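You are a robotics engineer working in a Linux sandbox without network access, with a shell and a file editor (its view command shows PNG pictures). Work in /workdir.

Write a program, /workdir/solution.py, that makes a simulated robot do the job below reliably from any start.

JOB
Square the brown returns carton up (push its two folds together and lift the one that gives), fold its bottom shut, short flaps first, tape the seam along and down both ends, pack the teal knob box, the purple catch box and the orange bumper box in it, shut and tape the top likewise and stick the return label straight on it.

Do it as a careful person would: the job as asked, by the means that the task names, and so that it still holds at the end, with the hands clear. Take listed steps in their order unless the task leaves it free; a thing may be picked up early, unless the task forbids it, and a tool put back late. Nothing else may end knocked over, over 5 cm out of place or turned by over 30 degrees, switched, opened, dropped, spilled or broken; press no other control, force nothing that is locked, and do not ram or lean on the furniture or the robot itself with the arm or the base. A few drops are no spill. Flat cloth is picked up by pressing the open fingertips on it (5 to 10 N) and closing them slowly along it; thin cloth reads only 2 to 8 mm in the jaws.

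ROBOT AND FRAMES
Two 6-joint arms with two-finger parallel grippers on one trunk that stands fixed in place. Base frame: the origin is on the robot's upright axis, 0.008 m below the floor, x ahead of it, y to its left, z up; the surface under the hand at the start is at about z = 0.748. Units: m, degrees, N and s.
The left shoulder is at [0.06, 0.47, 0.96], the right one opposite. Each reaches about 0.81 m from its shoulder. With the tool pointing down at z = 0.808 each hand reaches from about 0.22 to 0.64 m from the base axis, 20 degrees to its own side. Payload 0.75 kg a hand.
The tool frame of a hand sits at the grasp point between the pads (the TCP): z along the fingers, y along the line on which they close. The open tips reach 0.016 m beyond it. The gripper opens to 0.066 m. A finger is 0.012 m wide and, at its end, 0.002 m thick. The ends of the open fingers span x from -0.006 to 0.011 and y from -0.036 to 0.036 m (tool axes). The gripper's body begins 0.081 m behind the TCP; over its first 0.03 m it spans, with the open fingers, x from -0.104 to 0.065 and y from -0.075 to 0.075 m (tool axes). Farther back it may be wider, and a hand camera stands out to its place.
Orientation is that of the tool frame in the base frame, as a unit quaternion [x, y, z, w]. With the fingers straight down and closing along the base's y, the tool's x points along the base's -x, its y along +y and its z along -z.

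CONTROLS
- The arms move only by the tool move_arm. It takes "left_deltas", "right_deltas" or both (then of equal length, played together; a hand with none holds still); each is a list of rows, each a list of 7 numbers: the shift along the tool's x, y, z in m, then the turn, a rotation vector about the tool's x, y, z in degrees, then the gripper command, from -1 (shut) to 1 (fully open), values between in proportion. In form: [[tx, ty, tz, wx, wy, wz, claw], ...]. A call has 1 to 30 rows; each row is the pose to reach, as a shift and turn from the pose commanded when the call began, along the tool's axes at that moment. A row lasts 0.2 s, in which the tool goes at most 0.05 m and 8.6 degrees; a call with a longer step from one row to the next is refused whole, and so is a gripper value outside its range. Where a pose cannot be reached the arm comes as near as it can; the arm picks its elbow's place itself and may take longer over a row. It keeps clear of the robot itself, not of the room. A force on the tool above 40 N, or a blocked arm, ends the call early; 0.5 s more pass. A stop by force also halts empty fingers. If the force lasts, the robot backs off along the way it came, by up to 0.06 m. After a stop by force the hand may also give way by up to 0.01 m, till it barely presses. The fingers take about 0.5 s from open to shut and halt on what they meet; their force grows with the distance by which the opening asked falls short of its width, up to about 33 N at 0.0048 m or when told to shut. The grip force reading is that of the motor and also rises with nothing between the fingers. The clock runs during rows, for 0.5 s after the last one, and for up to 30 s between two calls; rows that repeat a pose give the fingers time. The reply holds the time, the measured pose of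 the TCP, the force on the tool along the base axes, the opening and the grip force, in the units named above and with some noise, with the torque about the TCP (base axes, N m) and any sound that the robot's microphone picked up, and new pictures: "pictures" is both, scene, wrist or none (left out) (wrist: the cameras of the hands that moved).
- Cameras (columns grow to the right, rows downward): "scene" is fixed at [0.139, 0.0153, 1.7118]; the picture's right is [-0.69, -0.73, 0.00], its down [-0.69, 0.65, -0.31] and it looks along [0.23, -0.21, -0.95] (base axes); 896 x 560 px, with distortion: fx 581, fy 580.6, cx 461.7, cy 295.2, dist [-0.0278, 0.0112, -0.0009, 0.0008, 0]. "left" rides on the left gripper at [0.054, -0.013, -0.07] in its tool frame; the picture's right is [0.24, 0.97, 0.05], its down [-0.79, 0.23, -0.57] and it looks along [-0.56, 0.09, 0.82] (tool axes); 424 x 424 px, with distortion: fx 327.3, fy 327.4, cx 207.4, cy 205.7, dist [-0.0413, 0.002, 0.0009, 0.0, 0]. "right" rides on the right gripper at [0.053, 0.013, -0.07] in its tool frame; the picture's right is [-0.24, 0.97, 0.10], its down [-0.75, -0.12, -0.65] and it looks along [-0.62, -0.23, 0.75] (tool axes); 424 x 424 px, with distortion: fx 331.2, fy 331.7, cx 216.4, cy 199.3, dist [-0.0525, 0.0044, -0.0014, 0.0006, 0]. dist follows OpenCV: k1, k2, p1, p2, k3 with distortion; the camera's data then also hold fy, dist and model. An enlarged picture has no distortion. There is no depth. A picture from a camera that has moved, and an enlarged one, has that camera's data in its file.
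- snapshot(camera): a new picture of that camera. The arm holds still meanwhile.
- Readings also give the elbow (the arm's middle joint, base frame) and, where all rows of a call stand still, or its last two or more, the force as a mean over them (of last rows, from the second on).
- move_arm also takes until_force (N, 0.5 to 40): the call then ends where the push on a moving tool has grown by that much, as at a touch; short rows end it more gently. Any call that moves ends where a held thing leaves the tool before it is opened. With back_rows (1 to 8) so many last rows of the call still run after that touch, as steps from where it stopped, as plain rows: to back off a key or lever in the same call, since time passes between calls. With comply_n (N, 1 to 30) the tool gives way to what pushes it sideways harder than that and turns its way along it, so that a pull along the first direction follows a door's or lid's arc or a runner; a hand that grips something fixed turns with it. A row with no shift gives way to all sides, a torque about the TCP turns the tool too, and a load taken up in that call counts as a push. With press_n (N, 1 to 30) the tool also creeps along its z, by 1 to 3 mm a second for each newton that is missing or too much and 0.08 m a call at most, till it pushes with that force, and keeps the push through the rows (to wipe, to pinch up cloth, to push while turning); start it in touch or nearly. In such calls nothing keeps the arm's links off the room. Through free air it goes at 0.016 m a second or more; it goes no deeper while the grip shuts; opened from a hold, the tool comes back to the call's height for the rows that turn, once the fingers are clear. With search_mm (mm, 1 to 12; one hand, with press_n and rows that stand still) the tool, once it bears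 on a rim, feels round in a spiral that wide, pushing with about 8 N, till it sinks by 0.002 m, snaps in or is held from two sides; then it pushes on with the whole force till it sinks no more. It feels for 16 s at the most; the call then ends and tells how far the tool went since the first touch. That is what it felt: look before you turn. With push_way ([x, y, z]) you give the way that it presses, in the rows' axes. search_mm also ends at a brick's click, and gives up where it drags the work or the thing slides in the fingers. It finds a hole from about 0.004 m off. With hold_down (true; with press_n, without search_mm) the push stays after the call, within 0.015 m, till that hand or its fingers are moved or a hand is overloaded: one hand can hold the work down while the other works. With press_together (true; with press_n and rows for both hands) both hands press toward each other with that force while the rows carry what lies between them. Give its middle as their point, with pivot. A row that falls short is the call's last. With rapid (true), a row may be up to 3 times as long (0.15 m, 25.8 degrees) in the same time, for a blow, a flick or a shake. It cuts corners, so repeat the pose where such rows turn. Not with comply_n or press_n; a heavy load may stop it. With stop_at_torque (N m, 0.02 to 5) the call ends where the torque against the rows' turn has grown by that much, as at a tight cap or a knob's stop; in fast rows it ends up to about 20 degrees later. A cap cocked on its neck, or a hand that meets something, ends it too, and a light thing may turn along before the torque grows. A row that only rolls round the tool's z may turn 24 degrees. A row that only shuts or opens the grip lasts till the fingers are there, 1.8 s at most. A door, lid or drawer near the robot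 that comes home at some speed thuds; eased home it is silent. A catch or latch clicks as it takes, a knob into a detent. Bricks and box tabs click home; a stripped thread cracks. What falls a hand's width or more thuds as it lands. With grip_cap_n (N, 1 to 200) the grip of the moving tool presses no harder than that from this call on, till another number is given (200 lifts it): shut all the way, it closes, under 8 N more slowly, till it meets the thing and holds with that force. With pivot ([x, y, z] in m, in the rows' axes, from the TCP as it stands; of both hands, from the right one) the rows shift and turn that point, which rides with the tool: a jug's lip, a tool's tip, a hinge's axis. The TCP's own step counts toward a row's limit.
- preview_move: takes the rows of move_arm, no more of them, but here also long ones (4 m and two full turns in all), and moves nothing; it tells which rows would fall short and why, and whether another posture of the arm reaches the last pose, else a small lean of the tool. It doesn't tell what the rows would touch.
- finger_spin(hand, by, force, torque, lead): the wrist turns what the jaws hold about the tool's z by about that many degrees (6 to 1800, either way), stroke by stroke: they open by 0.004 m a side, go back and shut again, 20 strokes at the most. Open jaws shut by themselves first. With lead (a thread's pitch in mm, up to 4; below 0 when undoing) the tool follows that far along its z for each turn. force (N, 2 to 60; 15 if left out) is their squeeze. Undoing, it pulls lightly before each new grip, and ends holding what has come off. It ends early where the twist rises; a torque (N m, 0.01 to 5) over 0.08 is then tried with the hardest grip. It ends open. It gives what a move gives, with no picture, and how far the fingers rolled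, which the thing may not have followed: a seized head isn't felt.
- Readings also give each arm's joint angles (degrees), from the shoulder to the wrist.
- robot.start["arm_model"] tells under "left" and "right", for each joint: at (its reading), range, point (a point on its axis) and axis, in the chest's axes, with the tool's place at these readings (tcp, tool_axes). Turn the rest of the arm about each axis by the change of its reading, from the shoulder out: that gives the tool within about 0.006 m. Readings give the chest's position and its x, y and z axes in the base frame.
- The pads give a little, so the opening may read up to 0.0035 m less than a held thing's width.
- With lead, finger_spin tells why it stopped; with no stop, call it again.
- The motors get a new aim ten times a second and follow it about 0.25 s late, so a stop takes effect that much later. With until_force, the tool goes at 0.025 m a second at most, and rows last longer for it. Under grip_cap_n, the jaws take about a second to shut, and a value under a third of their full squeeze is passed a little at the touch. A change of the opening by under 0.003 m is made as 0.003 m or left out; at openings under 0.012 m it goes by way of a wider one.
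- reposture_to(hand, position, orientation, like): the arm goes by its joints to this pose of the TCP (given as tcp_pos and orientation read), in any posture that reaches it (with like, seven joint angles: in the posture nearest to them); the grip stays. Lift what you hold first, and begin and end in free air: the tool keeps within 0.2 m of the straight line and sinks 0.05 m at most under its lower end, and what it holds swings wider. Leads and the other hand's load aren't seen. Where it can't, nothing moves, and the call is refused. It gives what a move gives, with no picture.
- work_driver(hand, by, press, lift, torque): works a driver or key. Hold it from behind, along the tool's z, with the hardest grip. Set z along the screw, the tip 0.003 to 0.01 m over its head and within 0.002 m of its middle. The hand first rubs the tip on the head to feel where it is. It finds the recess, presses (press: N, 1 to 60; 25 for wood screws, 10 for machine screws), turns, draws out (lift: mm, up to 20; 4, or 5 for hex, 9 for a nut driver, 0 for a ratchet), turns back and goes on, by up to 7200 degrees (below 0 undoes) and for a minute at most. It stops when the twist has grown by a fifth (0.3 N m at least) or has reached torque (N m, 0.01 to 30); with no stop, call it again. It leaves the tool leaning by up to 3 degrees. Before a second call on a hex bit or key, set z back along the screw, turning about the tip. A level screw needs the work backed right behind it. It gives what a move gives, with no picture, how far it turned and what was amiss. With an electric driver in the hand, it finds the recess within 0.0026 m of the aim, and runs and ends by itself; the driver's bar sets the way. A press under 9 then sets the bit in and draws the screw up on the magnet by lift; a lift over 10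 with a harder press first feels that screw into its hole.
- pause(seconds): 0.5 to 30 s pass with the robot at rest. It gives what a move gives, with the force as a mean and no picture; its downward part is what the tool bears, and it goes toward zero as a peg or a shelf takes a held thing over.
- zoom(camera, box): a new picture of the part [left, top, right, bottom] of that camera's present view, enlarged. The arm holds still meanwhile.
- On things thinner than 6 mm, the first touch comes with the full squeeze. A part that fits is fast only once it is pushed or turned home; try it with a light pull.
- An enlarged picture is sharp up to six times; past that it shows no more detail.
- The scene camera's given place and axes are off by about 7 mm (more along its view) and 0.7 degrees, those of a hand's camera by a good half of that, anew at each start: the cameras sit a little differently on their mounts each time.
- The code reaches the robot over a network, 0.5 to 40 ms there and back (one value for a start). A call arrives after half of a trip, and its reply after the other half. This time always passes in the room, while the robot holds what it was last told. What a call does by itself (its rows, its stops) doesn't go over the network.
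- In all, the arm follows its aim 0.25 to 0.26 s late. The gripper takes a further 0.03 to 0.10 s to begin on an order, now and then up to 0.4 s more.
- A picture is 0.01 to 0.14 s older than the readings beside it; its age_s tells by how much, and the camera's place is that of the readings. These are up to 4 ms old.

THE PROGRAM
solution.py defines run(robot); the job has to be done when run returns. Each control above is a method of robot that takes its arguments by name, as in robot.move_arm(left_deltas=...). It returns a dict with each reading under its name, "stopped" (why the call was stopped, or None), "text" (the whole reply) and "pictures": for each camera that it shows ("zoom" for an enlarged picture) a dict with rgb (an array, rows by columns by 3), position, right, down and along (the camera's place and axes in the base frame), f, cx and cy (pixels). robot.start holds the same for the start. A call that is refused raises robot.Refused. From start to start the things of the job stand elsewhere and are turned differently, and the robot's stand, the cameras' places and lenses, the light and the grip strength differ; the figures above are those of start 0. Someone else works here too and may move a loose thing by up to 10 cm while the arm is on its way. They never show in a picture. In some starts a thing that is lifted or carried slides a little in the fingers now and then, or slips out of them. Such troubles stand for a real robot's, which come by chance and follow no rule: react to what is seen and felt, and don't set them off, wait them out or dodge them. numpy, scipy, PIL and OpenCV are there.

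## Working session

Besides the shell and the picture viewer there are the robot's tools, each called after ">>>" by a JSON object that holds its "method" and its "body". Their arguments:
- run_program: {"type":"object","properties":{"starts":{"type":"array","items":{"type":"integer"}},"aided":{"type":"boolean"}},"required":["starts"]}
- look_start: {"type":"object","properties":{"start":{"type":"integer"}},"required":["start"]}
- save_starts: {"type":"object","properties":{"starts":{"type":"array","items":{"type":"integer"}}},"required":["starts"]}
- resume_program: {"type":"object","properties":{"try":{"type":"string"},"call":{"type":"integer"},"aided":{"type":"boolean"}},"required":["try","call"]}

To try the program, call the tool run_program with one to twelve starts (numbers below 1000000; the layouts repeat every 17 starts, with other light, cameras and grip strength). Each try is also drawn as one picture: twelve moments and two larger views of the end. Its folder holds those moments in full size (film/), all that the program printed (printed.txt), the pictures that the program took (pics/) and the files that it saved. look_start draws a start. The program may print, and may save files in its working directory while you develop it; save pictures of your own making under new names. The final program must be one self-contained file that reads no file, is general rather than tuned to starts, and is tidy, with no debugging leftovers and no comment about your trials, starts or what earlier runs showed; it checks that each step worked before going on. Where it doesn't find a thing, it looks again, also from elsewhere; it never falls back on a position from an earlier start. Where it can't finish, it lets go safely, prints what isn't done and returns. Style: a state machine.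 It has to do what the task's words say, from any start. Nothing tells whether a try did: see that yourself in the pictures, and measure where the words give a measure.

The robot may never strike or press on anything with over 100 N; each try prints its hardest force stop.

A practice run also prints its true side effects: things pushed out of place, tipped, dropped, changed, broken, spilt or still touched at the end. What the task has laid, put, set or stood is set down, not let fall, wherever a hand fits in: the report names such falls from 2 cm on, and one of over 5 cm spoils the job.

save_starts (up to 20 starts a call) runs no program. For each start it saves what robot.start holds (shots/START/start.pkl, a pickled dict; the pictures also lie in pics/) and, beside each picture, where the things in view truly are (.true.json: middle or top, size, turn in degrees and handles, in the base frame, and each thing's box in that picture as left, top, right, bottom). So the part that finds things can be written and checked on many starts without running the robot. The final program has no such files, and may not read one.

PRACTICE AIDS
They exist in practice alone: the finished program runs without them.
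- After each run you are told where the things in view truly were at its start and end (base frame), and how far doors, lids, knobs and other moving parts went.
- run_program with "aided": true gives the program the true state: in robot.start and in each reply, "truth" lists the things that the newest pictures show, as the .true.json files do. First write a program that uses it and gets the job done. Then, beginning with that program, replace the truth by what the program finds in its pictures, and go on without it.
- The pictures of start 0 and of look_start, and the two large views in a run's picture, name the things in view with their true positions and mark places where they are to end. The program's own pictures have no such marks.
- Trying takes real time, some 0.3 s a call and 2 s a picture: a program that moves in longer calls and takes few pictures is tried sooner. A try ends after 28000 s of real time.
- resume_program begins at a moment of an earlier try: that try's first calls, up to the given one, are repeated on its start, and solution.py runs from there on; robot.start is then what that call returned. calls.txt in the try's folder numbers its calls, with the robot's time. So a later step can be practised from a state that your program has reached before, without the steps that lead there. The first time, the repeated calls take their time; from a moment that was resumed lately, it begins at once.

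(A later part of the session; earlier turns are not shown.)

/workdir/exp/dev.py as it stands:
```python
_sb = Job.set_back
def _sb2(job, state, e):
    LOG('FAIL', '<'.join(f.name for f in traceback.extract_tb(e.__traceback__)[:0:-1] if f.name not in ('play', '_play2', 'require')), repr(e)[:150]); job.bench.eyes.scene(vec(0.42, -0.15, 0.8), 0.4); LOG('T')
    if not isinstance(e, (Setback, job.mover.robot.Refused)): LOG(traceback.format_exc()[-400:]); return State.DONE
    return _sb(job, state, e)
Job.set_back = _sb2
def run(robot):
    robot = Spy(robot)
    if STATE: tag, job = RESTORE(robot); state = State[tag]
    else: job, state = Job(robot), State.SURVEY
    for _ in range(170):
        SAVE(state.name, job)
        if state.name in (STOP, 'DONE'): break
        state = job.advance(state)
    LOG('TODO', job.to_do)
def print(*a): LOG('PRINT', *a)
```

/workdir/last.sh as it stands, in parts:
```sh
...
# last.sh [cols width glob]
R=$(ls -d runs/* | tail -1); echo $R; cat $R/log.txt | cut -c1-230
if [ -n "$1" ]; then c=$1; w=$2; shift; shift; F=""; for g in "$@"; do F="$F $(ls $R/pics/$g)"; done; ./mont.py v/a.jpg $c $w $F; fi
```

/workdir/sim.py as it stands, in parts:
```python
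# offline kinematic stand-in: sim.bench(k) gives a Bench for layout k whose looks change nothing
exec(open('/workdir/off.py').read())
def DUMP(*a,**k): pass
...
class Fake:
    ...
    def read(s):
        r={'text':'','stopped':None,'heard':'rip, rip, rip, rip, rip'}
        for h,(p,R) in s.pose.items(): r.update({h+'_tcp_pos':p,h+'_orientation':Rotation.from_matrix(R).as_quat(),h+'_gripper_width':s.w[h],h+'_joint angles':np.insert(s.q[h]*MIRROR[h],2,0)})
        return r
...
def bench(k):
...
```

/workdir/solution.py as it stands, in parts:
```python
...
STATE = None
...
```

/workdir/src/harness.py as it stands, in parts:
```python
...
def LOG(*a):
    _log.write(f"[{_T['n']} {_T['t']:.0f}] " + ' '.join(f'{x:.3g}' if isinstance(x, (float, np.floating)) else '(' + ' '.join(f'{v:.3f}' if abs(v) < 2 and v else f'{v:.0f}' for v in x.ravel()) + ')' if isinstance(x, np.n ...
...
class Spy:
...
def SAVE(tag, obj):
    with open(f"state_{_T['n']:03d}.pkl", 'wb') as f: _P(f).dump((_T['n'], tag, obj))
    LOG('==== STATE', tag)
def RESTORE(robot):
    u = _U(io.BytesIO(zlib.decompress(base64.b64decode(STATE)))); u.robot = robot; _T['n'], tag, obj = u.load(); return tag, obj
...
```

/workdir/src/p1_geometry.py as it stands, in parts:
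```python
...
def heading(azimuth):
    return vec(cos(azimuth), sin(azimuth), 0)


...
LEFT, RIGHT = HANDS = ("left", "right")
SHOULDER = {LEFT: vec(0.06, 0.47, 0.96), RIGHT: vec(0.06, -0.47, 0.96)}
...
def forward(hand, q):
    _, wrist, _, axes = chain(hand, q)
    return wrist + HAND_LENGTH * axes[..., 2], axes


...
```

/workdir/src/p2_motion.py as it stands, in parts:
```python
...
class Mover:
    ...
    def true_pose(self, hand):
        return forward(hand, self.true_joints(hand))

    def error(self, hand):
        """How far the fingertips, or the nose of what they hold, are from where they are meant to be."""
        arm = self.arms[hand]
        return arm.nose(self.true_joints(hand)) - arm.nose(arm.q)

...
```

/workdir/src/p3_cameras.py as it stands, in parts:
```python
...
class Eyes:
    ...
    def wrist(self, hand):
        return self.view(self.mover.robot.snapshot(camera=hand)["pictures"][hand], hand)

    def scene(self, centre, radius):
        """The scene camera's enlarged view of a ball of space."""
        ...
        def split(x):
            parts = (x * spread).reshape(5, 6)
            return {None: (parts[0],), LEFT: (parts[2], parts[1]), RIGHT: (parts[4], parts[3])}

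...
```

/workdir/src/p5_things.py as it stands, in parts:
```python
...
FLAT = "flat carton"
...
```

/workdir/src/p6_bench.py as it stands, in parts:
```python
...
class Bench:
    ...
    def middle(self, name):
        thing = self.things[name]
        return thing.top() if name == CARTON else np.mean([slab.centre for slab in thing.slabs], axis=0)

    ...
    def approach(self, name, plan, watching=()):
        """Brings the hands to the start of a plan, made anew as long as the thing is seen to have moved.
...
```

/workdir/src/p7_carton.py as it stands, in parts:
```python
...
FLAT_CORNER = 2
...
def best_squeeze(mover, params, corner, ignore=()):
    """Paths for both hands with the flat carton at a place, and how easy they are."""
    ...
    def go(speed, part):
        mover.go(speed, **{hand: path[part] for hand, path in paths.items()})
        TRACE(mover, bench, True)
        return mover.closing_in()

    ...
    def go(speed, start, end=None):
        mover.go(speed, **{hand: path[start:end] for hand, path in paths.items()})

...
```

>>> {"method": "run_program", "body": {"starts": [1,2,4,6,9,11], "aided": true}}

```text
start 1: the program ran to its end; ended at 1383 s after 738 calls; force stops 0; side effects: none; picture: runs/087_start1/film.png
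truly, at the start (base frame, m): brown returns carton middle [0.461, -0.157, 0.735], turned -94.0 degrees; teal knob box middle [0.489, 0.078, 0.751], turned -168.0 degrees; brown returns carton inside top [0.416, -0.154, 0.811], turned -94.0 degrees; purple catch box middle [0.43, 0.146, 0.75], turned -5.0 degrees; orange bumper box middle [0.489, -0.01, 0.748], turned -168.0 degrees; return label middle [0.6, 0.065, 0.808], turned -94.0 degrees; brown returns carton front bottom flap middle [0.372, -0.152, 0.735], turned to 0.0 degrees (shut 90.0, open 0.0); brown returns carton left bottom flap middle [0.378, -0.117, 0.741], turned to 0.0 degrees (shut 90.0, open 0.0); brown returns carton back bottom flap middle [0.363, -0.301, 0.744], turned to 0.0 degrees (shut 90.0, open 0.0); brown returns carton left wall middle [0.463, -0.122, 0.741], turned to 2.0 degrees (shut 90.0, open 0.0); brown returns carton back wall middle [0.452, -0.307, 0.744], turned to 178.0 degrees (shut 90.0, open 0.0); brown returns carton front top flap middle [0.55, -0.163, 0.735], turned to 0.0 degrees (shut 90.0, open 0.0); brown returns carton left top flap middle [0.548, -0.127, 0.741], turned to 0.0 degrees (shut 90.0, open 0.0); brown returns carton back top flap middle [0.54, -0.312, 0.744], turned to 0.0 degrees (shut 90.0, open 0.0); door panel middle [0.401, 0.247, 0.748], turned -4.0 degrees; red tape gun middle [0.453, -0.522, 0.762], turned 0.0 degrees
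truly, at the end (base frame, m): brown returns carton middle [0.441, -0.097, 0.785], turned -35.0 degrees; return label middle [0.271, 0.433, 0.972], turned -52.0 degrees; red tape gun middle [0.453, -0.525, 0.762], turned 0.0 degrees; brown returns carton back top flap middle [0.375, -0.193, 0.836], turned to 90.4 degrees (shut 90.0, open 0.0); brown returns carton back wall middle [0.353, -0.224, 0.785], turned to 90.8 degrees (shut 90.0, open 0.0); brown returns carton right top flap middle [0.457, -0.204, 0.83], turned to 92.5 degrees (shut 90.0, open 0.0); door panel middle [0.401, 0.247, 0.748], turned -4.0 degrees; plain stile middle [0.517, 0.34, 0.742], turned 176.0 degrees; brown returns carton right wall middle [0.488, -0.225, 0.785], turned to 89.2 degrees (shut 90.0, open 0.0); brown returns carton left top flap middle [0.337, -0.118, 0.831], turned to 91.6 degrees (shut 90.0, open 0.0); brown returns carton front top flap middle [0.418, -0.129, 0.836], turned to 90.0 degrees (shut 90.0, open 0.0)
truly, parts that move: brown returns carton front bottom flap turns from 90 (shut) to 0 (open) degrees: 0 at the start, -2.3 to 90.7 on the way, 90 at the end; brown returns carton left bottom flap turns from 90 (shut) to 0 (open) degrees: 0 at the start, 0 to 161.9 on the way, 89.7 at the end; brown returns carton back bottom flap turns from 90 (shut) to 0 (open) degrees: 0 at the start, -5.3 to 90.5 on the way, 90 at the end; brown returns carton left wall turns from 90 (shut) to 0 (open) degrees: 2 at the start, 2 to 135 on the way, 89.2 at the end; brown returns carton back wall turns from 90 (shut) to 0 (open) degrees: 178 at the start, 45 to 178 on the way, 90.8 at the end; brown returns carton front top flap turns from 90 (shut) to 0 (open) degrees: 0 at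 the start, -2.6 to 90.5 on the way, 90 at the end; brown returns carton left top flap turns from 90 (shut) to 0 (open) degrees: 0 at the start, 0 to 151.9 on the way, 91.6 at the end; brown returns carton back top flap turns from 90 (shut) to 0 (open) degrees: 0 at the start, -5.7 to 90.6 on the way, 90.4 at the end

start 2: the program ran to its end; ended at 1262 s after 635 calls; force stops 0; side effects: none; picture: runs/087_start2/film.png
truly, at the start (base frame, m): brown returns carton middle [0.443, 0.002, 0.745], turned -88.0 degrees; teal knob box middle [0.247, 0.131, 0.761], turned -127.0 degrees; brown returns carton inside top [0.398, 0.0, 0.822], turned -88.0 degrees; purple catch box middle [0.381, 0.179, 0.76], turned -142.0 degrees; orange bumper box middle [0.232, 0.265, 0.758], turned 21.0 degrees; return label middle [0.503, 0.23, 0.818], turned -66.0 degrees; door panel middle [0.395, 0.372, 0.758], turned 7.0 degrees; brown returns carton back bottom flap middle [0.359, -0.151, 0.754], turned to 0.0 degrees (shut 90.0, open 0.0); label feeder middle [0.527, 0.24, 0.781], turned -66.0 degrees; press-in hinge middle [0.521, 0.408, 0.779], turned -41.0 degrees; brown returns carton front bottom flap middle [0.354, -0.001, 0.745], turned to 0.0 degrees (shut 90.0, open 0.0); brown returns carton back wall middle [0.448, -0.148, 0.754], turned to 178.0 degrees (shut 90.0, open 0.0); brown returns carton left bottom flap middle [0.357, 0.034, 0.752], turned to 0.0 degrees (shut 90.0, open 0.0); door panel middle [0.252, 0.357, 0.758], turned 10.0 degrees; plain stile middle [0.342, 0.469, 0.753], turned -172.0 degrees; brown returns carton left wall middle [0.441, 0.037, 0.752], turned to 2.0 degrees (shut 90.0, open 0.0)
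truly, at the end (base frame, m): brown returns carton middle [0.417, -0.103, 0.796], turned -34.0 degrees; return label middle [0.391, -0.137, 0.848], turned -124.0 degrees; plain stile middle [0.342, 0.469, 0.753], turned -172.0 degrees; door panel middle [0.252, 0.357, 0.758], turned 10.0 degrees; door panel middle [0.395, 0.372, 0.758], turned 7.0 degrees; brown returns carton back top flap middle [0.354, -0.2, 0.846], turned to 90.5 degrees (shut 90.0, open 0.0); brown returns carton back wall middle [0.332, -0.231, 0.796], turned to 90.9 degrees (shut 90.0, open 0.0); red tape gun middle [0.47, -0.429, 0.772], turned 15.0 degrees; brown returns carton right top flap middle [0.435, -0.209, 0.84], turned to 94.2 degrees (shut 90.0, open 0.0); press-in hinge middle [0.521, 0.408, 0.779], turned -41.0 degrees; brown returns carton right wall middle [0.467, -0.231, 0.796], turned to 89.1 degrees (shut 90.0, open 0.0); brown returns carton left top flap middle [0.314, -0.125, 0.84], turned to 93.1 degrees (shut 90.0, open 0.0); brown returns carton front top flap middle [0.396, -0.135, 0.846], turned to 90.5 degrees (shut 90.0, open 0.0); label feeder middle [0.527, 0.24, 0.781], turned -66.0 degrees; brown returns carton left wall middle [0.283, -0.104, 0.796], turned to 89.1 degrees (shut 90.0, open 0.0)
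truly, parts that move: brown returns carton back bottom flap turns from 90 (shut) to 0 (open) degrees: 0 at the start, -7.2 to 90.5 on the way, 90 at the end; brown returns carton front bottom flap turns from 90 (shut) to 0 (open) degrees: 0 at the start, 0 to 90.5 on the way, 90 at the end; brown returns carton back wall turns from 90 (shut) to 0 (open) degrees: 178 at the start, 45 to 178 on the way, 90.9 at the end; brown returns carton left bottom flap turns from 90 (shut) to 0 (open) degrees: 0 at the start, 0 to 162.6 on the way, 89.7 at the end; brown returns carton left wall turns from 90 (shut) to 0 (open) degrees: 2 at the start, 2 to 135 on the way, 89.1 at the end; brown returns carton left top flap turns from 90 (shut) to 0 (open) degrees: 0 at the start, 0 to 158.8 on the way, 93.1 at the end; brown returns carton front top flap turns from 90 (shut) to 0 (open) degrees: 0 at the start, -6.1 to 90.6 on the way, 90.5 at the end; brown returns carton right bottom flap turns from 90 (shut) to 0 (open) degrees: -0 at the start, -0 to 164.9 on the way, 89.8 at the end

start 4: the program ran to its end; ended at 1507 s after 829 calls; force stops 1, the hardest at 40 N; side effects: w return label is still touched; picture: runs/087_start4/film.png
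truly, at the start (base frame, m): brown returns carton middle [0.31, -0.05, 0.745], turned -73.0 degrees; teal knob box middle [0.284, 0.172, 0.763], turned 9.0 degrees; brown returns carton inside top [0.268, -0.064, 0.822], turned -73.0 degrees; purple catch box middle [0.388, 0.172, 0.762], turned 98.0 degrees; orange bumper box middle [0.332, 0.28, 0.76], turned -87.0 degrees; return label middle [0.512, 0.198, 0.819], turned -79.0 degrees; brown returns carton left wall middle [0.3, -0.017, 0.752], turned to 2.0 degrees (shut 90.0, open 0.0); brown returns carton left top flap middle [0.381, 0.009, 0.752], turned to 0.0 degrees (shut 90.0, open 0.0); brown returns carton front top flap middle [0.395, -0.023, 0.745], turned to 0.0 degrees (shut 90.0, open 0.0); brown returns carton back wall middle [0.355, -0.193, 0.754], turned to 178.0 degrees (shut 90.0, open 0.0); brown returns carton left bottom flap middle [0.219, -0.042, 0.752], turned to 0.0 degrees (shut 90.0, open 0.0); brown returns carton front bottom flap middle [0.226, -0.077, 0.745], turned to 0.0 degrees (shut 90.0, open 0.0); brown returns carton back top flap middle [0.44, -0.166, 0.754], turned to 0.0 degrees (shut 90.0, open 0.0); brown returns carton back bottom flap middle [0.271, -0.22, 0.754], turned to 0.0 degrees (shut 90.0, open 0.0); label feeder middle [0.537, 0.203, 0.781], turned -79.0 degrees; door panel middle [0.284, 0.373, 0.758], turned -9.0 degrees
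truly, at the end (base frame, m): brown returns carton middle [0.402, -0.094, 0.796], turned -32.0 degrees; return label middle [0.276, 0.434, 0.976], turned -1.0 degrees; door panel middle [0.284, 0.373, 0.758], turned -9.0 degrees; plain stile middle [0.403, 0.462, 0.753], turned 180.0 degrees; red tape gun middle [0.379, -0.413, 0.772], turned 34.0 degrees; door panel middle [0.434, 0.365, 0.758], turned 14.0 degrees; locking bar middle [0.254, 0.692, 0.753], turned -80.0 degrees; press-in hinge middle [0.547, 0.386, 0.784], turned -58.0 degrees; brown returns carton back wall middle [0.319, -0.223, 0.796], turned to 89.7 degrees (shut 90.0, open 0.0); brown returns carton back top flap middle [0.339, -0.191, 0.846], turned to 90.3 degrees (shut 90.0, open 0.0); brown returns carton right top flap middle [0.423, -0.197, 0.843], turned to 90.2 degrees (shut 90.0, open 0.0)
truly, parts that move: brown returns carton left wall turns from 90 (shut) to 0 (open) degrees: 2 at the start, 2 to 135 on the way, 90.3 at the end; brown returns carton left top flap turns from 90 (shut) to 0 (open) degrees: 0 at the start, -16.7 to 164 on the way, 93.7 at the end; brown returns carton front top flap turns from 90 (shut) to 0 (open) degrees: 0 at the start, -1.9 to 90.7 on the way, 90 at the end; brown returns carton back wall turns from 90 (shut) to 0 (open) degrees: 178 at the start, 45 to 178 on the way, 89.7 at the end; brown returns carton left bottom flap turns from 90 (shut) to 0 (open) degrees: 0 at the start, 0 to 156.7 on the way, 89.7 at the end; brown returns carton front bottom flap turns from 90 (shut) to 0 (open) degrees: 0 at the start, -0.4 to 90.6 on the way, 90 at the end; brown returns carton back top flap turns from 90 (shut) to 0 (open) degrees: 0 at the start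, -3 to 90.5 on the way, 90.3 at the end; brown returns carton back bottom flap turns from 90 (shut) to 0 (open) degrees: 0 at the start, -10.9 to 90.6 on the way, 90 at the end

start 6: the program ran to its end; ended at 354 s after 212 calls; force stops 0; side effects: none; picture: runs/087_start6/film.png
truly, at the start (base frame, m): teal knob box middle [0.315, 0.145, 0.754], turned 77.0 degrees; brown returns carton inside top [0.28, -0.194, 0.815], turned -87.0 degrees; purple catch box middle [0.398, 0.051, 0.753], turned 78.0 degrees; orange bumper box middle [0.281, 0.025, 0.751], turned -21.0 degrees; return label middle [0.514, 0.051, 0.812], turned -90.0 degrees; door panel middle [0.311, 0.254, 0.751], turned -9.0 degrees; door panel middle [0.449, 0.227, 0.751], turned -8.0 degrees; brown returns carton back wall middle [0.332, -0.341, 0.747], turned to 178.0 degrees (shut 90.0, open 0.0); brown returns carton back top flap middle [0.421, -0.337, 0.747], turned to 0.0 degrees (shut 90.0, open 0.0); label feeder middle [0.54, 0.051, 0.774], turned -90.0 degrees; brown returns carton back bottom flap middle [0.243, -0.346, 0.747], turned to 0.0 degrees (shut 90.0, open 0.0); brown returns carton left wall middle [0.323, -0.157, 0.745], turned to 2.0 degrees (shut 90.0, open 0.0); brown returns carton front top flap middle [0.413, -0.187, 0.738], turned to 0.0 degrees (shut 90.0, open 0.0); brown returns carton left top flap middle [0.407, -0.152, 0.745], turned to 0.0 degrees (shut 90.0, open 0.0); brown returns carton front bottom flap middle [0.236, -0.196, 0.738], turned to 0.0 degrees (shut 90.0, open 0.0); brown returns carton left bottom flap middle [0.238, -0.161, 0.745], turned to 0.0 degrees (shut 90.0, open 0.0)
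truly, at the end (base frame, m): brown returns carton middle [0.314, -0.059, 0.762], turned -86.0 degrees; teal knob box middle [0.315, 0.145, 0.754], turned 77.0 degrees; brown returns carton inside top [0.268, -0.07, 0.837], turned -86.0 degrees; purple catch box middle [0.398, 0.051, 0.753], turned 78.0 degrees; orange bumper box middle [0.281, 0.025, 0.751], turned -21.0 degrees; return label middle [0.514, 0.051, 0.812], turned -90.0 degrees; red tape gun middle [0.345, -0.519, 0.765], turned -9.0 degrees; locking bar middle [0.365, 0.572, 0.746], turned -98.0 degrees; plain stile middle [0.43, 0.337, 0.747], turned 175.0 degrees; door panel middle [0.311, 0.254, 0.751], turned -9.0 degrees; door panel middle [0.449, 0.227, 0.751], turned -8.0 degrees; brown returns carton back bottom flap middle [0.234, -0.214, 0.753], turned to -1.1 degrees (shut 90.0, open 0.0); brown returns carton back wall middle [0.323, -0.209, 0.755], turned to 178.0 degrees (shut 90.0, open 0.0)
truly, parts that move: brown returns carton back wall turns from 90 (shut) to 0 (open) degrees: 178 at the start, 176.6 to 178 on the way, 178 at the end; brown returns carton back top flap turns from 90 (shut) to 0 (open) degrees: 0 at the start, 0 to 0.3 on the way, 0.3 at the end; brown returns carton back bottom flap turns from 90 (shut) to 0 (open) degrees: 0 at the start, -1.1 to 0.1 on the way, -1.1 at the end; brown returns carton left wall turns from 90 (shut) to 0 (open) degrees: 2 at the start, 2 to 3.4 on the way, 2 at the end; brown returns carton front top flap turns from 90 (shut) to 0 (open) degrees: 0 at the start, 0 to 0.8 on the way, 0.8 at the end; brown returns carton left top flap turns from 90 (shut) to 0 (open) degrees: 0 at the start, -1.1 to 0 on the way, -1.1 at the end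; brown returns carton front bottom flap turns from 90 (shut) to 0 (open) degrees: 0 at the start, -1.4 to 0.9 on the way, -1.4 at the end; brown returns carton left bottom flap turns from 90 (shut) to 0 (open) degrees: 0 at the start, -1 to 1.4 on the way, 1.4 at the end

start 9: the program ran to its end; ended at 1467 s after 820 calls; force stops 0; side effects: w return label is still touched; picture: runs/087_start9/film.png
truly, at the start (base frame, m): brown returns carton middle [0.319, -0.143, 0.752], turned -79.0 degrees; teal knob box middle [0.265, 0.038, 0.768], turned 31.0 degrees; brown returns carton inside top [0.275, -0.151, 0.828], turned -79.0 degrees; purple catch box middle [0.44, 0.148, 0.767], turned -107.0 degrees; orange bumper box middle [0.31, 0.184, 0.765], turned -117.0 degrees; return label middle [0.561, 0.104, 0.825], turned -99.0 degrees; brown returns carton left top flap middle [0.396, -0.093, 0.758], turned to 0.0 degrees (shut 90.0, open 0.0); brown returns carton left wall middle [0.312, -0.109, 0.758], turned to 2.0 degrees (shut 90.0, open 0.0); door panel middle [0.321, 0.315, 0.765], turned -19.0 degrees; brown returns carton front top flap middle [0.406, -0.126, 0.752], turned to 0.0 degrees (shut 90.0, open 0.0); label feeder middle [0.587, 0.1, 0.787], turned -99.0 degrees; brown returns carton left bottom flap middle [0.229, -0.124, 0.758], turned to 0.0 degrees (shut 90.0, open 0.0); door panel middle [0.487, 0.284, 0.765], turned -31.0 degrees; brown returns carton front bottom flap middle [0.232, -0.16, 0.752], turned to 0.0 degrees (shut 90.0, open 0.0); brown returns carton back wall middle [0.347, -0.29, 0.761], turned to 178.0 degrees (shut 90.0, open 0.0); brown returns carton back bottom flap middle [0.26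, -0.307, 0.761], turned to 0.0 degrees (shut 90.0, open 0.0)
truly, at the end (base frame, m): brown returns carton middle [0.402, -0.096, 0.802], turned -34.0 degrees; return label middle [0.263, 0.443, 0.976], turned -1.0 degrees; red tape gun middle [0.387, -0.493, 0.779], turned 33.0 degrees; door panel middle [0.321, 0.315, 0.765], turned -19.0 degrees; brown returns carton back top flap middle [0.338, -0.192, 0.852], turned to 90.7 degrees (shut 90.0, open 0.0); brown returns carton back wall middle [0.317, -0.224, 0.802], turned to 90.4 degrees (shut 90.0, open 0.0); plain stile middle [0.472, 0.406, 0.759], turned 163.0 degrees; brown returns carton right top flap middle [0.421, -0.201, 0.844], turned to 96.9 degrees (shut 90.0, open 0.0); brown returns carton right wall middle [0.452, -0.223, 0.802], turned to 89.6 degrees (shut 90.0, open 0.0); brown returns carton left top flap middle [0.298, -0.119, 0.845], turned to 95.4 degrees (shut 90.0, open 0.0); brown returns carton front top flap middle [0.381, -0.128, 0.852], turned to 90.6 degrees (shut 90.0, open 0.0); door panel middle [0.487, 0.284, 0.765], turned -31.0 degrees; brown returns carton left wall middle [0.267, -0.098, 0.802], turned to 89.6 degrees (shut 90.0, open 0.0)
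truly, parts that move: brown returns carton left top flap turns from 90 (shut) to 0 (open) degrees: 0 at the start, -0.9 to 164 on the way, 95.4 at the end; brown returns carton left wall turns from 90 (shut) to 0 (open) degrees: 2 at the start, 2 to 135 on the way, 89.6 at the end; brown returns carton front top flap turns from 90 (shut) to 0 (open) degrees: 0 at the start, -2.1 to 91 on the way, 90.6 at the end; brown returns carton left bottom flap turns from 90 (shut) to 0 (open) degrees: 0 at the start, 0 to 156.4 on the way, 89.7 at the end; brown returns carton front bottom flap turns from 90 (shut) to 0 (open) degrees: 0 at the start, -9.7 to 90.6 on the way, 90 at the end; brown returns carton back wall turns from 90 (shut) to 0 (open) degrees: 178 at the start, 45 to 178 on the way, 90.4 at the end; brown returns carton back bottom flap turns from 90 (shut) to 0 (open) degrees: 0 at the start, -12.5 to 90.6 on the way, 90 at the end; brown returns carton back top flap turns from 90 (shut) to 0 (open) degrees: 0 at the start, -2.9 to 90.8 on the way, 90.7 at the end

start 11: the program ran to its end; ended at 428 s after 260 calls; force stops 0; side effects: none; picture: runs/087_start11/film.png
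truly, at the start (base frame, m): brown returns carton middle [0.408, -0.138, 0.744], turned -84.0 degrees; teal knob box middle [0.297, 0.094, 0.76], turned 6.0 degrees; brown returns carton inside top [0.364, -0.143, 0.821], turned -84.0 degrees; purple catch box middle [0.41, 0.083, 0.759], turned -66.0 degrees; orange bumper box middle [0.362, 0.172, 0.757], turned 0.0 degrees; return label middle [0.521, 0.112, 0.817], turned -82.0 degrees; brown returns carton front bottom flap middle [0.32, -0.148, 0.744], turned to 0.0 degrees (shut 90.0, open 0.0); brown returns carton left bottom flap middle [0.32, -0.112, 0.75], turned to 0.0 degrees (shut 90.0, open 0.0); brown returns carton back bottom flap middle [0.335, -0.297, 0.753], turned to 0.0 degrees (shut 90.0, open 0.0); brown returns carton back wall middle [0.424, -0.287, 0.753], turned to 178.0 degrees (shut 90.0, open 0.0); brown returns carton left wall middle [0.404, -0.103, 0.75], turned to 2.0 degrees (shut 90.0, open 0.0); brown returns carton front top flap middle [0.496, -0.129, 0.744], turned to 0.0 degrees (shut 90.0, open 0.0); brown returns carton left top flap middle [0.489, -0.095, 0.75], turned to 0.0 degrees (shut 90.0, open 0.0); brown returns carton back top flap middle [0.512, -0.278, 0.753], turned to 0.0 degrees (shut 90.0, open 0.0); door panel middle [0.331, 0.259, 0.757], turned -4.0 degrees; door panel middle [0.459, 0.253, 0.757], turned 7.0 degrees
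truly, at the end (base frame, m): brown returns carton middle [0.332, -0.121, 0.744], turned -88.0 degrees; teal knob box middle [0.297, 0.094, 0.76], turned 6.0 degrees; brown returns carton inside top [0.287, -0.123, 0.821], turned -88.0 degrees; purple catch box middle [0.431, 0.0, 0.765], turned -75.0 degrees; orange bumper box middle [0.362, 0.172, 0.757], turned 0.0 degrees; return label middle [0.521, 0.112, 0.817], turned -82.0 degrees; plain stile middle [0.408, 0.373, 0.752], turned 177.0 degrees; locking bar middle [0.345, 0.625, 0.751], turned -87.0 degrees; red tape gun middle [0.378, -0.467, 0.771], turned -23.0 degrees; door panel middle [0.331, 0.259, 0.757], turned -4.0 degrees; door panel middle [0.459, 0.253, 0.757], turned 7.0 degrees; brown returns carton back bottom flap middle [0.249, -0.274, 0.753], turned to 0.2 degrees (shut 90.0, open 0.0)
truly, parts that move: brown returns carton front bottom flap turns from 90 (shut) to 0 (open) degrees: 0 at the start, 0 to 0.2 on the way, 0.2 at the end; brown returns carton left bottom flap turns from 90 (shut) to 0 (open) degrees: 0 at the start, 0 to 0.3 on the way, 0.1 at the end; brown returns carton back bottom flap turns from 90 (shut) to 0 (open) degrees: 0 at the start, 0 to 0.5 on the way, 0.2 at the end; brown returns carton back wall turns from 90 (shut) to 0 (open) degrees: 178 at the start, 176.8 to 178 on the way, 178 at the end; brown returns carton left wall turns from 90 (shut) to 0 (open) degrees: 2 at the start, 2 to 3.2 on the way, 2 at the end; brown returns carton front top flap turns from 90 (shut) to 0 (open) degrees: 0 at the start, 0 to 0 on the way, -0 at the end; brown returns carton left top flap turns from 90 (shut) to 0 (open) degrees: 0 at the start, 0 to 0.6 on the way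, 0.4 at the end; brown returns carton back top flap turns from 90 (shut) to 0 (open) degrees: 0 at the start, 0 to 0.5 on the way, 0.4 at the end
```

```bash
cd /workdir; ./S 2>&1 | cut -c1-420; ./TT '087*' | cut -c1-200
```

```text
start1: MakRo28 OpeUp39 Squ60 SetIn77 SetIn92 SetIn106 FolSh106 SetIn123 CreSh123 SetIn137 FolSh137 SetIn154 CreSh154 SetIn168 FolLo168 SetIn185 FolLo185 SetIn203 TakGu203 Tap210 RetGu259 CheTa266 SetIn271 SetIn286 TurOv286 SetIn307 SetIn321 Pac321 Pac351 Pac382 FolSh412 SetIn429 CreSh429 SetIn443 FolSh443 SetIn460 CreSh460 SetIn474 FolLo474 SetIn491 FolLo491 SetIn508 TakGu508 Tap515 RetGu560 CheTa566 TakLa571 StiLa5
start11: MakRo28 OpeUp45 [63 pop_open: carton has not opened] MakRo75 OpeUp80 [92 "] MakRo104 OpeUp109 Squ141 [158 square Setback('the carton is not square] MakRo169 OpeUp169 [187 pop_open: carton has not opened] MakRo199 OpeUp204 [216 "] MakRo228 OpeUp233 [251 "] Wit259 Don260 
start2: MakRo28 OpeUp32 Squ46 SetIn63 SetIn78 FolSh78 SetIn95 CreSh95 SetIn109 FolSh109 SetIn126 CreSh126 [140 crease_flap: short flap has sprung back] SetIn151 CreSh151 SetIn165 FolLo165 SetIn182 FolLo182 SetIn200 TakGu200 Tap207 RetGu264 CheTa271 SetIn277 SetIn294 TurOv294 SetIn315 SetIn329 Pac329 Pac367 Pac397 FolSh427 SetIn444 CreSh444 SetIn458 FolSh458 SetIn475 CreSh475 SetIn489 FolLo489 SetIn506 FolLo506 SetIn5
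start4: MakRo28 OpeUp44 [73 go: move was stopped: stopped in row 9 (left hand): the force on the tool p] MakRo86 OpeUp91 Squ105 SetIn122 SetIn137 FolSh137 SetIn154 CreSh154 SetIn168 FolSh168 SetIn185 CreSh185 SetIn199 FolLo199 SetIn216 FolLo216 SetIn233 TakGu233 Tap240 RetGu289 CheTa296 SetIn301 SetIn319 TurOv319 SetIn340 SetIn354 Pac354 Pac384 Pac427 FolSh458 SetIn475 SetIn491 CreSh491 [505 crease_flap: short flap h
start6: MakRo28 OpeUp32 Squ52 [69 square Setback('the carton is not square] MakRo80 OpeUp80 Squ100 [125 look: carton was not found] MakRo137 OpeUp137 Squ157 [182 "] [193 find_carton: carton was not found] [204 "] Wit211 Don212 
start9: MakRo28 OpeUp44 [62 pop_open: carton has not opened] MakRo74 OpeUp74 [86 "] MakRo98 OpeUp103 Squ123 SetIn140 SetIn155 FolSh155 SetIn172 CreSh172 SetIn186 FolSh186 SetIn203 CreSh203 SetIn217 FolLo217 SetIn234 FolLo234 SetIn251 TakGu251 Tap258 RetGu308 CheTa315 SetIn321 SetIn348 TurOv348 SetIn369 SetIn383 Pac383 Pac413 [432 go: move was stopped: stopped in row 5 (right hand): the held thing left th] SetIn443 Pa

087_1@210 FW -51>-8,1 w23.2 r3; fs 98>33,-1 r5; ns 30>-106,4 r7; s NW -17>-60,-1 w22.3 r2; bare[] 
087_1@515 s s FW -55>-11,1 w23.7 r5; fs 101>32,-6 r5; ns 30>-100,-2 r7; s s NW -18>-64,-3 w22.2 r3; bare[]
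087_2@207 FW -52>-10,-4 w23.7 r1; FW -57>-10,-1 w23.5 r3; fs 100>32,-1 r4; ns 31>-107,5 r7; NW -20>-59,1 w22.5 r2; s bare[] 
087_2@533 s FW -58>-14,1 w23.7 r2; fs 101>34,-5 r5; ns 35>-101,2 r7; s s NW -11>-54,1 w22.1 r5; bare[]
087_4@240 FW -51>0,5 w23.1 r4; fs 95>26,-8 r4; ns 31>-104,-8 r7; s NW -16>-61,-10 w22.4 r3; bare[] 
087_4@602 FW -50>-7,0 w23.1 r3; fs 97>28,0 r4; ns 27>-104,0 r7; s s NW -21>-62,-6 w22.4 r4; bare[]
087_9@258 FW -47>6,1 w23.1 r4; fs 97>32,-10 r4; ns 30>-106,-8 r7; s NW -18>-60,-13 w22.4 r3; bare[] 
087_9@594 s s FW -52>-6,2 w23.3 r4; fs 91>24,-2 r5; ns 19>-132,-9 r7; s s NW -19>-65,-6 w22.4 r4; bare[]
```

```bash
cd /workdir; W=130 ./F 6 28 70 | grep -v "find [tpo]\|find re\|find le" | head -30; echo; W=130 ./F 11 28 104 | grep -v "find [to]\|find re\|find le"
```

```text
28 calib (115 40 81 56 148 38 103 95 56 76 102 79 31 46 174 229 126) .341 (-.001 .002 .001 .881 .081 .462) [array([-.166  .29
28 find flat carton (.323 -.190 -87 .736 1.000) .367 | [.324 -.192 .738] -87
28 edge .184
28 == MAKE_ROOM
28 drag (-.030 -.005)
31 find flat carton (.322 -.190 -87 .736 1.000) .381 | [.324 -.192 .738] -87
32 == OPEN_UP
36 find flat carton (.299 -.195 -87 .736 1.000) .349 | [.301 -.197 .738] -88
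38 T [0,1,-1] [0,0,0] | LW=2 [.301 -.197 .738] y-88 t0
40 T [0,2,-1] [-3,4,-1] | LW=2 [.301 -.193 .738] y-88 t0
40   miss -.00123
42 T [2,-2,3] [-5,0,-2] | LW=2 [.301 -.193 .738] y-88 t0
44 T [-1,1,-2] [2,-2,-1] | LW=2 [.301 -.193 .738] y-88 t0
46 T [0,1,-1] [-2,2,-1] | LW=2 [.301 -.193 .738] y-88 t0
46   miss .000168
48 T [1,1,-1] [-11,6,0] | LW=2 [.299 -.192 .738] y-90 t0
50 T [1,-1,-1] [-8,11,0] | LW=2 [.3 -.193 .738] y-90 t0
52 T [1,-1,-1] [-3,5,0] | LW=2 [.3 -.193 .738] y-90 t0
52 == SQUARE
55 T [-1,0,0] [-10,1,-8] | LW=2 [.3 -.193 .738] y-90 t0
56 t [-1,1,0] [-9,-2,-8]
58 T [-1,1,0] [-6,-3,-8] | LW=2 [.3 -.193 .738] y-90 t0
59 t [-1,1,0] [-5,-1,-6]
60 t [-1,1,0] [-4,-1,-5]
62 T [-1,1,0] [-5,0,-4] | LW=2 [.3 -.193 .738] y-90 t0
69 carton (.298 -.191 -89 .736 2 0 0 0 0) .278 | LW=2 [.3 -.193 .738] y-90 t0
69 FAIL square ('the carton is not square')
70 T | LW=2 [.3 -.193 .738] y-90 t0
70 == RECOVER


28 calib (85 38 123 37 143 47 88 142 32 92 76 108 60 103 188 213 106) .375 (-.007 -.007 -.009 -.014 -.068 -.105) [array([ 1.3
28 find flat carton (.407 -.137 -84 .743 1.000) .417 | [.408 -.138 .744] -84
28 find purple catch box (.407 .085 115 .743 .964) .728 | [.41 .083 .759] -66
28 edge .204
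28 == MAKE_ROOM
28 drag (-.069 .012)
28 shift purple catch box (.090 -.105 0 0 0) .547 ['left']
31 find purple catch box (.407 .084 115 .743 .964) .499 | [.41 .083 .759] -66
37 T [4,-3,9] [-1,0,0] | LW=2 [.408 -.139 .744] y-84 t0
43 find flat carton (.406 -.138 -83 .743 1.000) .289 | [.408 -.139 .744] -84
45 == OPEN_UP
49 find flat carton (.350 -.126 -87 .743 1.000) .327 | [.354 -.127 .744] -88
51 T [0,0,1] [0,0,0] | LW=2 [.354 -.127 .744] y-88 t0
53 T [1,1,-2] [-2,3,-2] | LW=2 [.354 -.125 .744] y-89 t0
53   miss -.00153
55 T [1,-2,3] [-2,0,-3] | LW=2 [.354 -.125 .744] y-89 t0
57 T [1,1,-1] [1,-1,-1] | LW=2 [.354 -.125 .744] y-89 t0
59 T [0,1,-2] [-2,4,-1] | LW=2 [.353 -.125 .744] y-89 t0
59   miss -3.03e-05
61 T [0,0,-2] [-10,8,-1] | LW=2 [.352 -.121 .744] y-90 t0
63 T [0,-1,-2] [-2,-3,0] | LW=2 [.353 -.119 .765] y-89 t11
63 FAIL pop_open<open_up ('the carton has not opened')
64 T | LW=2 [.353 -.119 .765] y-89 t11
64 == RECOVER
75 carton (.355 -.115 -88 .743 2 0 0 0 0) .307 | LW=2 [.357 -.116 .744] y-89 t0
75 find flat carton (.355 -.115 -88 .743 1.000) .355 | [.357 -.116 .744] -89
75 == MAKE_ROOM
75 drag (-.026 -.015)
79 find flat carton (.354 -.115 -88 .743 1.000) .287 | [.357 -.116 .744] -89
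80 == OPEN_UP
84 find flat carton (.331 -.132 -89 .743 1.000) .321 | [.334 -.132 .744] -89
86 T [-2,1,-2] [-1,-1,0] | LW=2 [.334 -.132 .744] y-89 t0
88 T [-2,2,-2] [-3,3,-1] | LW=2 [.334 -.131 .744] y-89 t0
88   miss .00072
90 T [0,0,-2] [-10,8,-1] | LW=2 [.336 -.127 .744] y-90 t0
92 T [0,-1,-2] [-1,-3,0] | LW=2 [.336 -.124 .765] y-89 t11
92 FAIL pop_open<open_up ('the carton has not opened')
93 T | LW=2 [.336 -.124 .765] y-89 t11
93 == RECOVER
104 carton (.337 -.121 -88 .743 2 0 0 0 0) .284 | LW=2 [.34 -.123 .744] y-88 t0
104 find flat carton (.338 -.122 -88 .743 1.000) .356 | [.34 -.123 .744] -88
104 == MAKE_ROOM
104 drag (-.010 -.011)
```

```bash
cd /workdir; cat > PP <<'E'
#!/usr/bin/env python3
# PP glob: pop attempts: real force estimate (right), readings, outcome
exec(open('/workdir/off.py').read())
import re,json
for d in sorted(glob.glob('runs/'+sys.argv[1])):
    if not os.path.exists(d+'/kp.txt'): continue
    K={}
    for l in open(d+'/kp.txt'):
        h,qc,qr,f,mo,n=json.loads(l); K[h,n]=(np.array(qc),np.array(qr),np.array(f))
    L=open(d+'/log.txt').read().split('==== STATE ')
    for part in L:
        if not part.startswith('OPEN_UP') or ' miss ' not in part: continue
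        tail=part[part.rindex(' miss '):]; o=[]
        for m in list(re.finditer(r'\[(\d+) \d+\] T \[.*?LW=(\d+).* t(\d+)',tail))[:int(sys.argv[2]) if len(sys.argv)>2 else 2]:
            n=int(m[1])-1; qc,qr,f=K[RIGHT,n]; p=forward(RIGHT,qr)[0]-SHOULDER[RIGHT]
            o.append(f"P{np.radians(qc[0]-qr[0]-0.13)*70/p[0]:.0f} f{np.linalg.norm(K[LEFT,n][2]):.0f}/{np.linalg.norm(f):.0f} LW{m[2]}"+(f" t{m[3]}" if m[3]!='0' else ''))
        if o: print(d[5:].replace('start',''),f"r{p[0]:.2f} q3={K[LEFT,n][1][2]:.0f}",*o,sep='; ')
E
chmod +x PP; ./PP '08[0167]*'
```

```text
080_0; r0.35 q3=69; P17 f31/21 LW3; P11 f10/14 LW32
080_10; r0.34 q3=50; P15 f25/18 LW3; P7 f15/10 LW30
080_13; r0.34 q3=65; P17 f30/20 LW3; P10 f12/10 LW31
080_14; r0.32 q3=85; P15 f31/16 LW2; P-0 f8/6 LW2
080_14; r0.30 q3=89; P16 f29/17 LW2; P9 f13/10 LW30
080_7; r0.41 q3=95; P16 f29/18 LW2; P10 f8/10 LW31
080_8; r0.37 q3=104; P15 f24/14 LW2; P9 f14/9 LW30
081_10; r0.34 q3=48; P14 f24/19 LW3; P7 f18/9 LW30
081_13; r0.34 q3=65; P16 f31/18 LW3; P10 f13/10 LW31
081_15; r0.27 q3=55; P18 f27/20 LW2; P10 f11/11 LW30
081_3; r0.30 q3=110; P16 f38/17 LW2; P10 f14/10 LW31
081_5; r0.32 q3=48; P1 f24/2 LW2
081_5; r0.32 q3=47; P17 f18/17 LW2; P8 f14/9 LW31
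081_7; r0.41 q3=95; P16 f33/16 LW2; P10 f12/9 LW31
086_10; r0.35 q3=60; P15 f23/17 LW2; P8 f12/9 LW30
086_3; r0.29 q3=111; P14 f35/15 LW2; P8 f15/10 LW30
087_1; r0.36 q3=58; P14 f22/18 LW2; P8 f18/10 LW31
087_11; r0.28 q3=89; P12 f26/12 LW2; P13 f11/12 LW2 t11
087_11; r0.27 q3=90; P11 f20/12 LW2; P14 f11/13 LW2 t11
087_11; r0.27 q3=91; P11 f27/11 LW2; P-1 f8/6 LW2
087_11; r0.28 q3=91; P11 f22/11 LW2; P12 f10/12 LW2 t11
087_11; r0.27 q3=92; P11 f22/10 LW2; P14 f13/14 LW2 t11
087_11; r0.26 q3=93; P10 f21/12 LW2; P13 f10/13 LW3 t10
087_2; r0.39 q3=97; P15 f19/15 LW2; P9 f12/9 LW31
087_4; r0.38 q3=120; P-1 f6/8 LW2
087_4; r0.38 q3=117; P17 f32/16 LW2; P9 f11/10 LW31
087_6; r0.22 q3=79; P17 f27/18 LW2; P0 f9/6 LW2
087_6; r0.21 q3=80; P18 f38/22 LW2; P0 f12/7 LW2
087_6; r0.21 q3=80; P19 f35/20 LW3; P-1 f13/7 LW2
087_9; r0.26 q3=92; P15 f24/15 LW2; P15 f13/14 LW2 t11
087_9; r0.26 q3=94; P12 f28/13 LW2; P14 f16/13 LW10 t7
087_9; r0.25 q3=98; P14 f27/15 LW2; P10 f11/11 LW23 t2
```

```bash
cd /workdir; sed -i 's|q3={K\[LEFT,n\]\[1\]\[2\]:.0f}"|pitch{math.degrees(math.asin(-forward(RIGHT,K[RIGHT,n0][1])[1][2,2])):.0f}/{math.degrees(math.asin(-forward(LEFT,K[LEFT,n0][1])[1][2,2])):.0f} {K[LEFT,n0][2].round().astype(int)}"|; s|n=int(m\[1\])-1; qc|n=int(m[1])-1; n0=n0 if o else n; qc|' PP; ./PP '08[167]*' | awk -F'; ' '{print $1,$2,$3,$4}' | sed 's/ f[0-9]*\/[0-9]*//g'; W=200 ./F 4 49 73 | grep -v "^.. T \[.,.,.\] \[.,.,.\]" | cut -c1-100
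```

```text
081_10 r0.34 pitch61/58 [-4 18 15] P14 LW3 P7 LW30
081_13 r0.34 pitch59/62 [-9 24 18] P16 LW3 P10 LW31
081_15 r0.27 pitch77/62 [-4 20 18] P18 LW2 P10 LW30
081_3 r0.30 pitch76/62 [-10  27  25] P16 LW2 P10 LW31
081_5 r0.32 pitch75/50 [-1 12 20] P1 LW2 
081_5 r0.32 pitch68/53 [ 2 13 13] P17 LW2 P8 LW31
081_7 r0.41 pitch79/61 [-11  24  21] P16 LW2 P10 LW31
086_10 r0.35 pitch61/53 [-5 19 13] P15 LW2 P8 LW30
086_3 r0.29 pitch76/61 [-9 25 24] P14 LW2 P8 LW30
087_1 r0.36 pitch77/61 [-3 16 15] P14 LW2 P8 LW31
087_11 r0.28 pitch78/62 [-7 20 14] P12 LW2 P13 LW2 t11
087_11 r0.27 pitch79/62 [-2 16 12] P11 LW2 P14 LW2 t11
087_11 r0.27 pitch78/62 [-6 21 15] P11 LW2 P-1 LW2
087_11 r0.28 pitch78/62 [-4 18 13] P11 LW2 P12 LW2 t11
087_11 r0.27 pitch78/62 [-5 17 13] P11 LW2 P14 LW2 t11
087_11 r0.26 pitch78/62 [-3 15 14] P10 LW2 P13 LW3 t10
087_2 r0.39 pitch77/61 [-5 12 13] P15 LW2 P9 LW31
087_4 r0.38 pitch75/61 [ 2 -2 -5] P-1 LW2 
087_4 r0.38 pitch74/61 [-8 22 21] P17 LW2 P9 LW31
087_6 r0.22 pitch76/60 [-4 20 16] P17 LW2 P0 LW2
087_6 r0.21 pitch67/60 [-10  31  21] P18 LW2 P0 LW2
087_6 r0.21 pitch67/60 [-8 27 21] P19 LW3 P-1 LW2
087_9 r0.26 pitch77/64 [-3 17 17] P15 LW2 P15 LW2 t11
087_9 r0.26 pitch77/64 [-6 21 18] P12 LW2 P14 LW10 t7
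087_9 r0.25 pitch77/59 [-6 20 18] P14 LW2 P10 LW23 t2
50 T [-2,1,-2] [-1,-1,0] | LW=2 [.337 -.032 .745] y-72 t0
52 T [-3,2,0] [-4,5,-1] | LW=2 [.334 -.027 .746] y-72 t0
52   miss -.00107
54 T [-2,0,-1] [-1,0,-2] | LW=2 [.334 -.028 .745] y-71 t0
56 T [-3,2,-2] [-1,1,-1] | LW=2 [.334 -.028 .745] y-71 t0
58 T [-3,3,0] [-6,6,-2] | LW=2 [.333 -.026 .745] y-71 t0
58   miss -.00139
60 T [-2,-1,0] [-3,0,-3] | LW=2 [.336 -.028 .745] y-70 t0
62 T [-3,3,-3] [-1,1,0] | LW=2 [.336 -.028 .745] y-70 t0
64 T [-2,3,0] [-4,6,-1] | LW=2 [.335 -.027 .745] y-70 t0
64   miss .00144
66 T [-2,0,0] [-2,1,-2] | LW=2 [.335 -.027 .745] y-70 t0
68 T [-4,2,-3] [-2,0,-2] | LW=2 [.335 -.028 .745] y-70 t0
70 T [-3,1,0] [-5,5,-3] | LW=2 [.335 -.026 .745] y-70 t0
70   miss -.00203
72 T [-2,0,-1] [-3,-1,-5] | LW=2 [.335 -.027 .745] y-70 t0
73 FAIL go<go<pop_open<open_up ('the move was stopped: stopped in row 9 (left hand): the force on th
```

```bash
cd /workdir; cat build.sh; cat > exp/x2.py <<'E'
def run(robot):
    robot = Spy(robot); tag, job = RESTORE(robot); bench = job.bench; mover = job.mover
    paths = bench.approach(FLAT, lambda: best_squeeze(mover, bench.things[FLAT].params, FLAT_CORNER)[0])
    along = heading(bench.things[FLAT].params[2])
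    def say(tag, shot=False):
        bench.eyes.scene(bench.middle(FLAT), 0.3); T = _T['truth']
        if shot:
            for h in HANDS: bench.eyes.wrist(h)
        z = [round((mover.true_pose(h)[0][2] - bench.table) * 1000, 1) for h in HANDS]
        LOG(tag, *[f"{k[2:6]}={t['now']} z{t['centre'][2]}" for k, t in T.items() if k in ('c left wall', 'c back wall')], T['c']['centre'] if 'c' in T else '', 'z', *z, 'e', *[round(mover.error(h) @ along * 1000) for h in HANDS], 'f', *[np.round(mover.reading[h + '_force']).astype(int).tolist() for h in HANDS])
    mover.go(0.07, **{h: p[1:3] for h, p in paths.items()})
    mover.go(0.02, **{h: p[3:4] for h, p in paths.items()}); say('touch')
    L, R = paths[LEFT][4], paths[RIGHT][4]
    R = R._replace(place=R.place + along * (mover.error(RIGHT) @ along))
    for P, up in [(14, 0), (14, 2), (14, 4), (14, 7), (14, 10), (18, 10), (22, 10), (26, 10), (26, 16)]:
        mover.go(0.01, left=[L], right=[R._replace(place=R.place + up / 1000 * Z, force=-P * along)]); say(f'P{P} up{up}', (P, up) in ((14, 0), (22, 10)))
        if _T['truth'].get('c left wall', {'now': 0})['now'] > 14: break
E
./B DONE runs/087_start6/state_032.pkl exp/x2.py
```

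```text
#!/bin/bash
# build.sh STOPSTATE [state.pkl] [extra.py] -> solution.py (dev)
cd /workdir; cat src/p?_*.py src/p9?_*.py src/harness.py > solution.py
python3 -c "
import sys,zlib,base64
print('STATE =', repr(base64.b64encode(zlib.compress(open(sys.argv[1],'rb').read()))) if len(sys.argv)>1 and sys.argv[1]!='-' else None)" $2 >> solution.py
echo "STOP = '$1'" >> solution.py
cat exp/dev.py $3 >> solution.py; python3 -m py_compile solution.py
built
```

>>> {"method": "resume_program", "body": {"try": "087_start6", "call": 32, "aided": true}}

```text
start 6: the program ran to its end; ended at 100 s after 29 calls; force stops 0; side effects: w carton is still touched; w carton right is still touched; w carton back is still touched; w carton left is still touched; picture: runs/088_start6/film.png
truly, at the start (base frame, m): teal knob box middle [0.315, 0.145, 0.754], turned 77.0 degrees; brown returns carton inside top [0.28, -0.194, 0.815], turned -87.0 degrees; purple catch box middle [0.398, 0.051, 0.753], turned 78.0 degrees; orange bumper box middle [0.281, 0.025, 0.751], turned -21.0 degrees; return label middle [0.514, 0.051, 0.812], turned -90.0 degrees; door panel middle [0.311, 0.254, 0.751], turned -9.0 degrees; door panel middle [0.449, 0.227, 0.751], turned -8.0 degrees; brown returns carton back wall middle [0.332, -0.341, 0.747], turned to 178.0 degrees (shut 90.0, open 0.0); brown returns carton back top flap middle [0.421, -0.337, 0.747], turned to 0.0 degrees (shut 90.0, open 0.0); label feeder middle [0.54, 0.051, 0.774], turned -90.0 degrees; brown returns carton back bottom flap middle [0.243, -0.346, 0.747], turned to 0.0 degrees (shut 90.0, open 0.0); brown returns carton left wall middle [0.323, -0.157, 0.745], turned to 2.0 degrees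 (shut 90.0, open 0.0); brown returns carton front top flap middle [0.413, -0.187, 0.738], turned to 0.0 degrees (shut 90.0, open 0.0); brown returns carton left top flap middle [0.407, -0.152, 0.745], turned to 0.0 degrees (shut 90.0, open 0.0); brown returns carton front bottom flap middle [0.236, -0.196, 0.738], turned to 0.0 degrees (shut 90.0, open 0.0); brown returns carton left bottom flap middle [0.238, -0.161, 0.745], turned to 0.0 degrees (shut 90.0, open 0.0)
truly, at the end (base frame, m): brown returns carton middle [0.298, -0.189, 0.738], turned -91.0 degrees; teal knob box middle [0.315, 0.145, 0.754], turned 77.0 degrees; brown returns carton inside top [0.253, -0.189, 0.815], turned -91.0 degrees; purple catch box middle [0.398, 0.051, 0.753], turned 78.0 degrees; orange bumper box middle [0.281, 0.025, 0.751], turned -21.0 degrees; return label middle [0.514, 0.051, 0.812], turned -90.0 degrees; brown returns carton left wall middle [0.299, -0.153, 0.754], turned to 9.2 degrees (shut 90.0, open 0.0); brown returns carton right wall middle [0.295, -0.374, 0.75], turned to 9.2 degrees (shut 90.0, open 0.0); brown returns carton right bottom flap middle [0.21, -0.372, 0.75], turned to -0.0 degrees (shut 90.0, open 0.0); red tape gun middle [0.345, -0.519, 0.765], turned -9.0 degrees; brown returns carton left bottom flap middle [0.214, -0.152, 0.754], turned to 0.0 degrees (shut 90.0, open 0.0); brown returns carton back wall middle [0.296, -0.337, 0.766], turned to 170.8 degrees (shut 90.0, open 0.0); brown returns carton left top flap middle [0.384, -0.155, 0.754], turned to 0.0 degrees (shut 90.0, open 0.0); brown returns carton right top flap middle [0.38, -0.375, 0.75], turned to -0.0 degrees (shut 90.0, open 0.0); brown returns carton back bottom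 flap middle [0.207, -0.336, 0.766], turned to 0.0 degrees (shut 90.0, open 0.0); brown returns carton front bottom flap middle [0.209, -0.188, 0.738], turned to 0.0 degrees (shut 90.0, open 0.0)
truly, parts that move: brown returns carton back wall turns from 90 (shut) to 0 (open) degrees: 178 at the start, 170.8 to 178 on the way, 170.8 at the end; brown returns carton back top flap turns from 90 (shut) to 0 (open) degrees: 0 at the start, 0 to 0 on the way, 0 at the end; brown returns carton back bottom flap turns from 90 (shut) to 0 (open) degrees: 0 at the start, 0 to 0 on the way, 0 at the end; brown returns carton left wall turns from 90 (shut) to 0 (open) degrees: 2 at the start, 2 to 9.2 on the way, 9.2 at the end; brown returns carton front top flap turns from 90 (shut) to 0 (open) degrees: 0 at the start, 0 to 0 on the way, 0 at the end; brown returns carton left top flap turns from 90 (shut) to 0 (open) degrees: 0 at the start, 0 to 0 on the way, 0 at the end; brown returns carton front bottom flap turns from 90 (shut) to 0 (open) degrees: 0 at the start, 0 to 0 on the way, 0 at the end; brown returns carton left bottom flap turns from 90 (shut) to 0 (open) degrees: 0 at the start, 0 to 0 on the way, 0 at the end
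```

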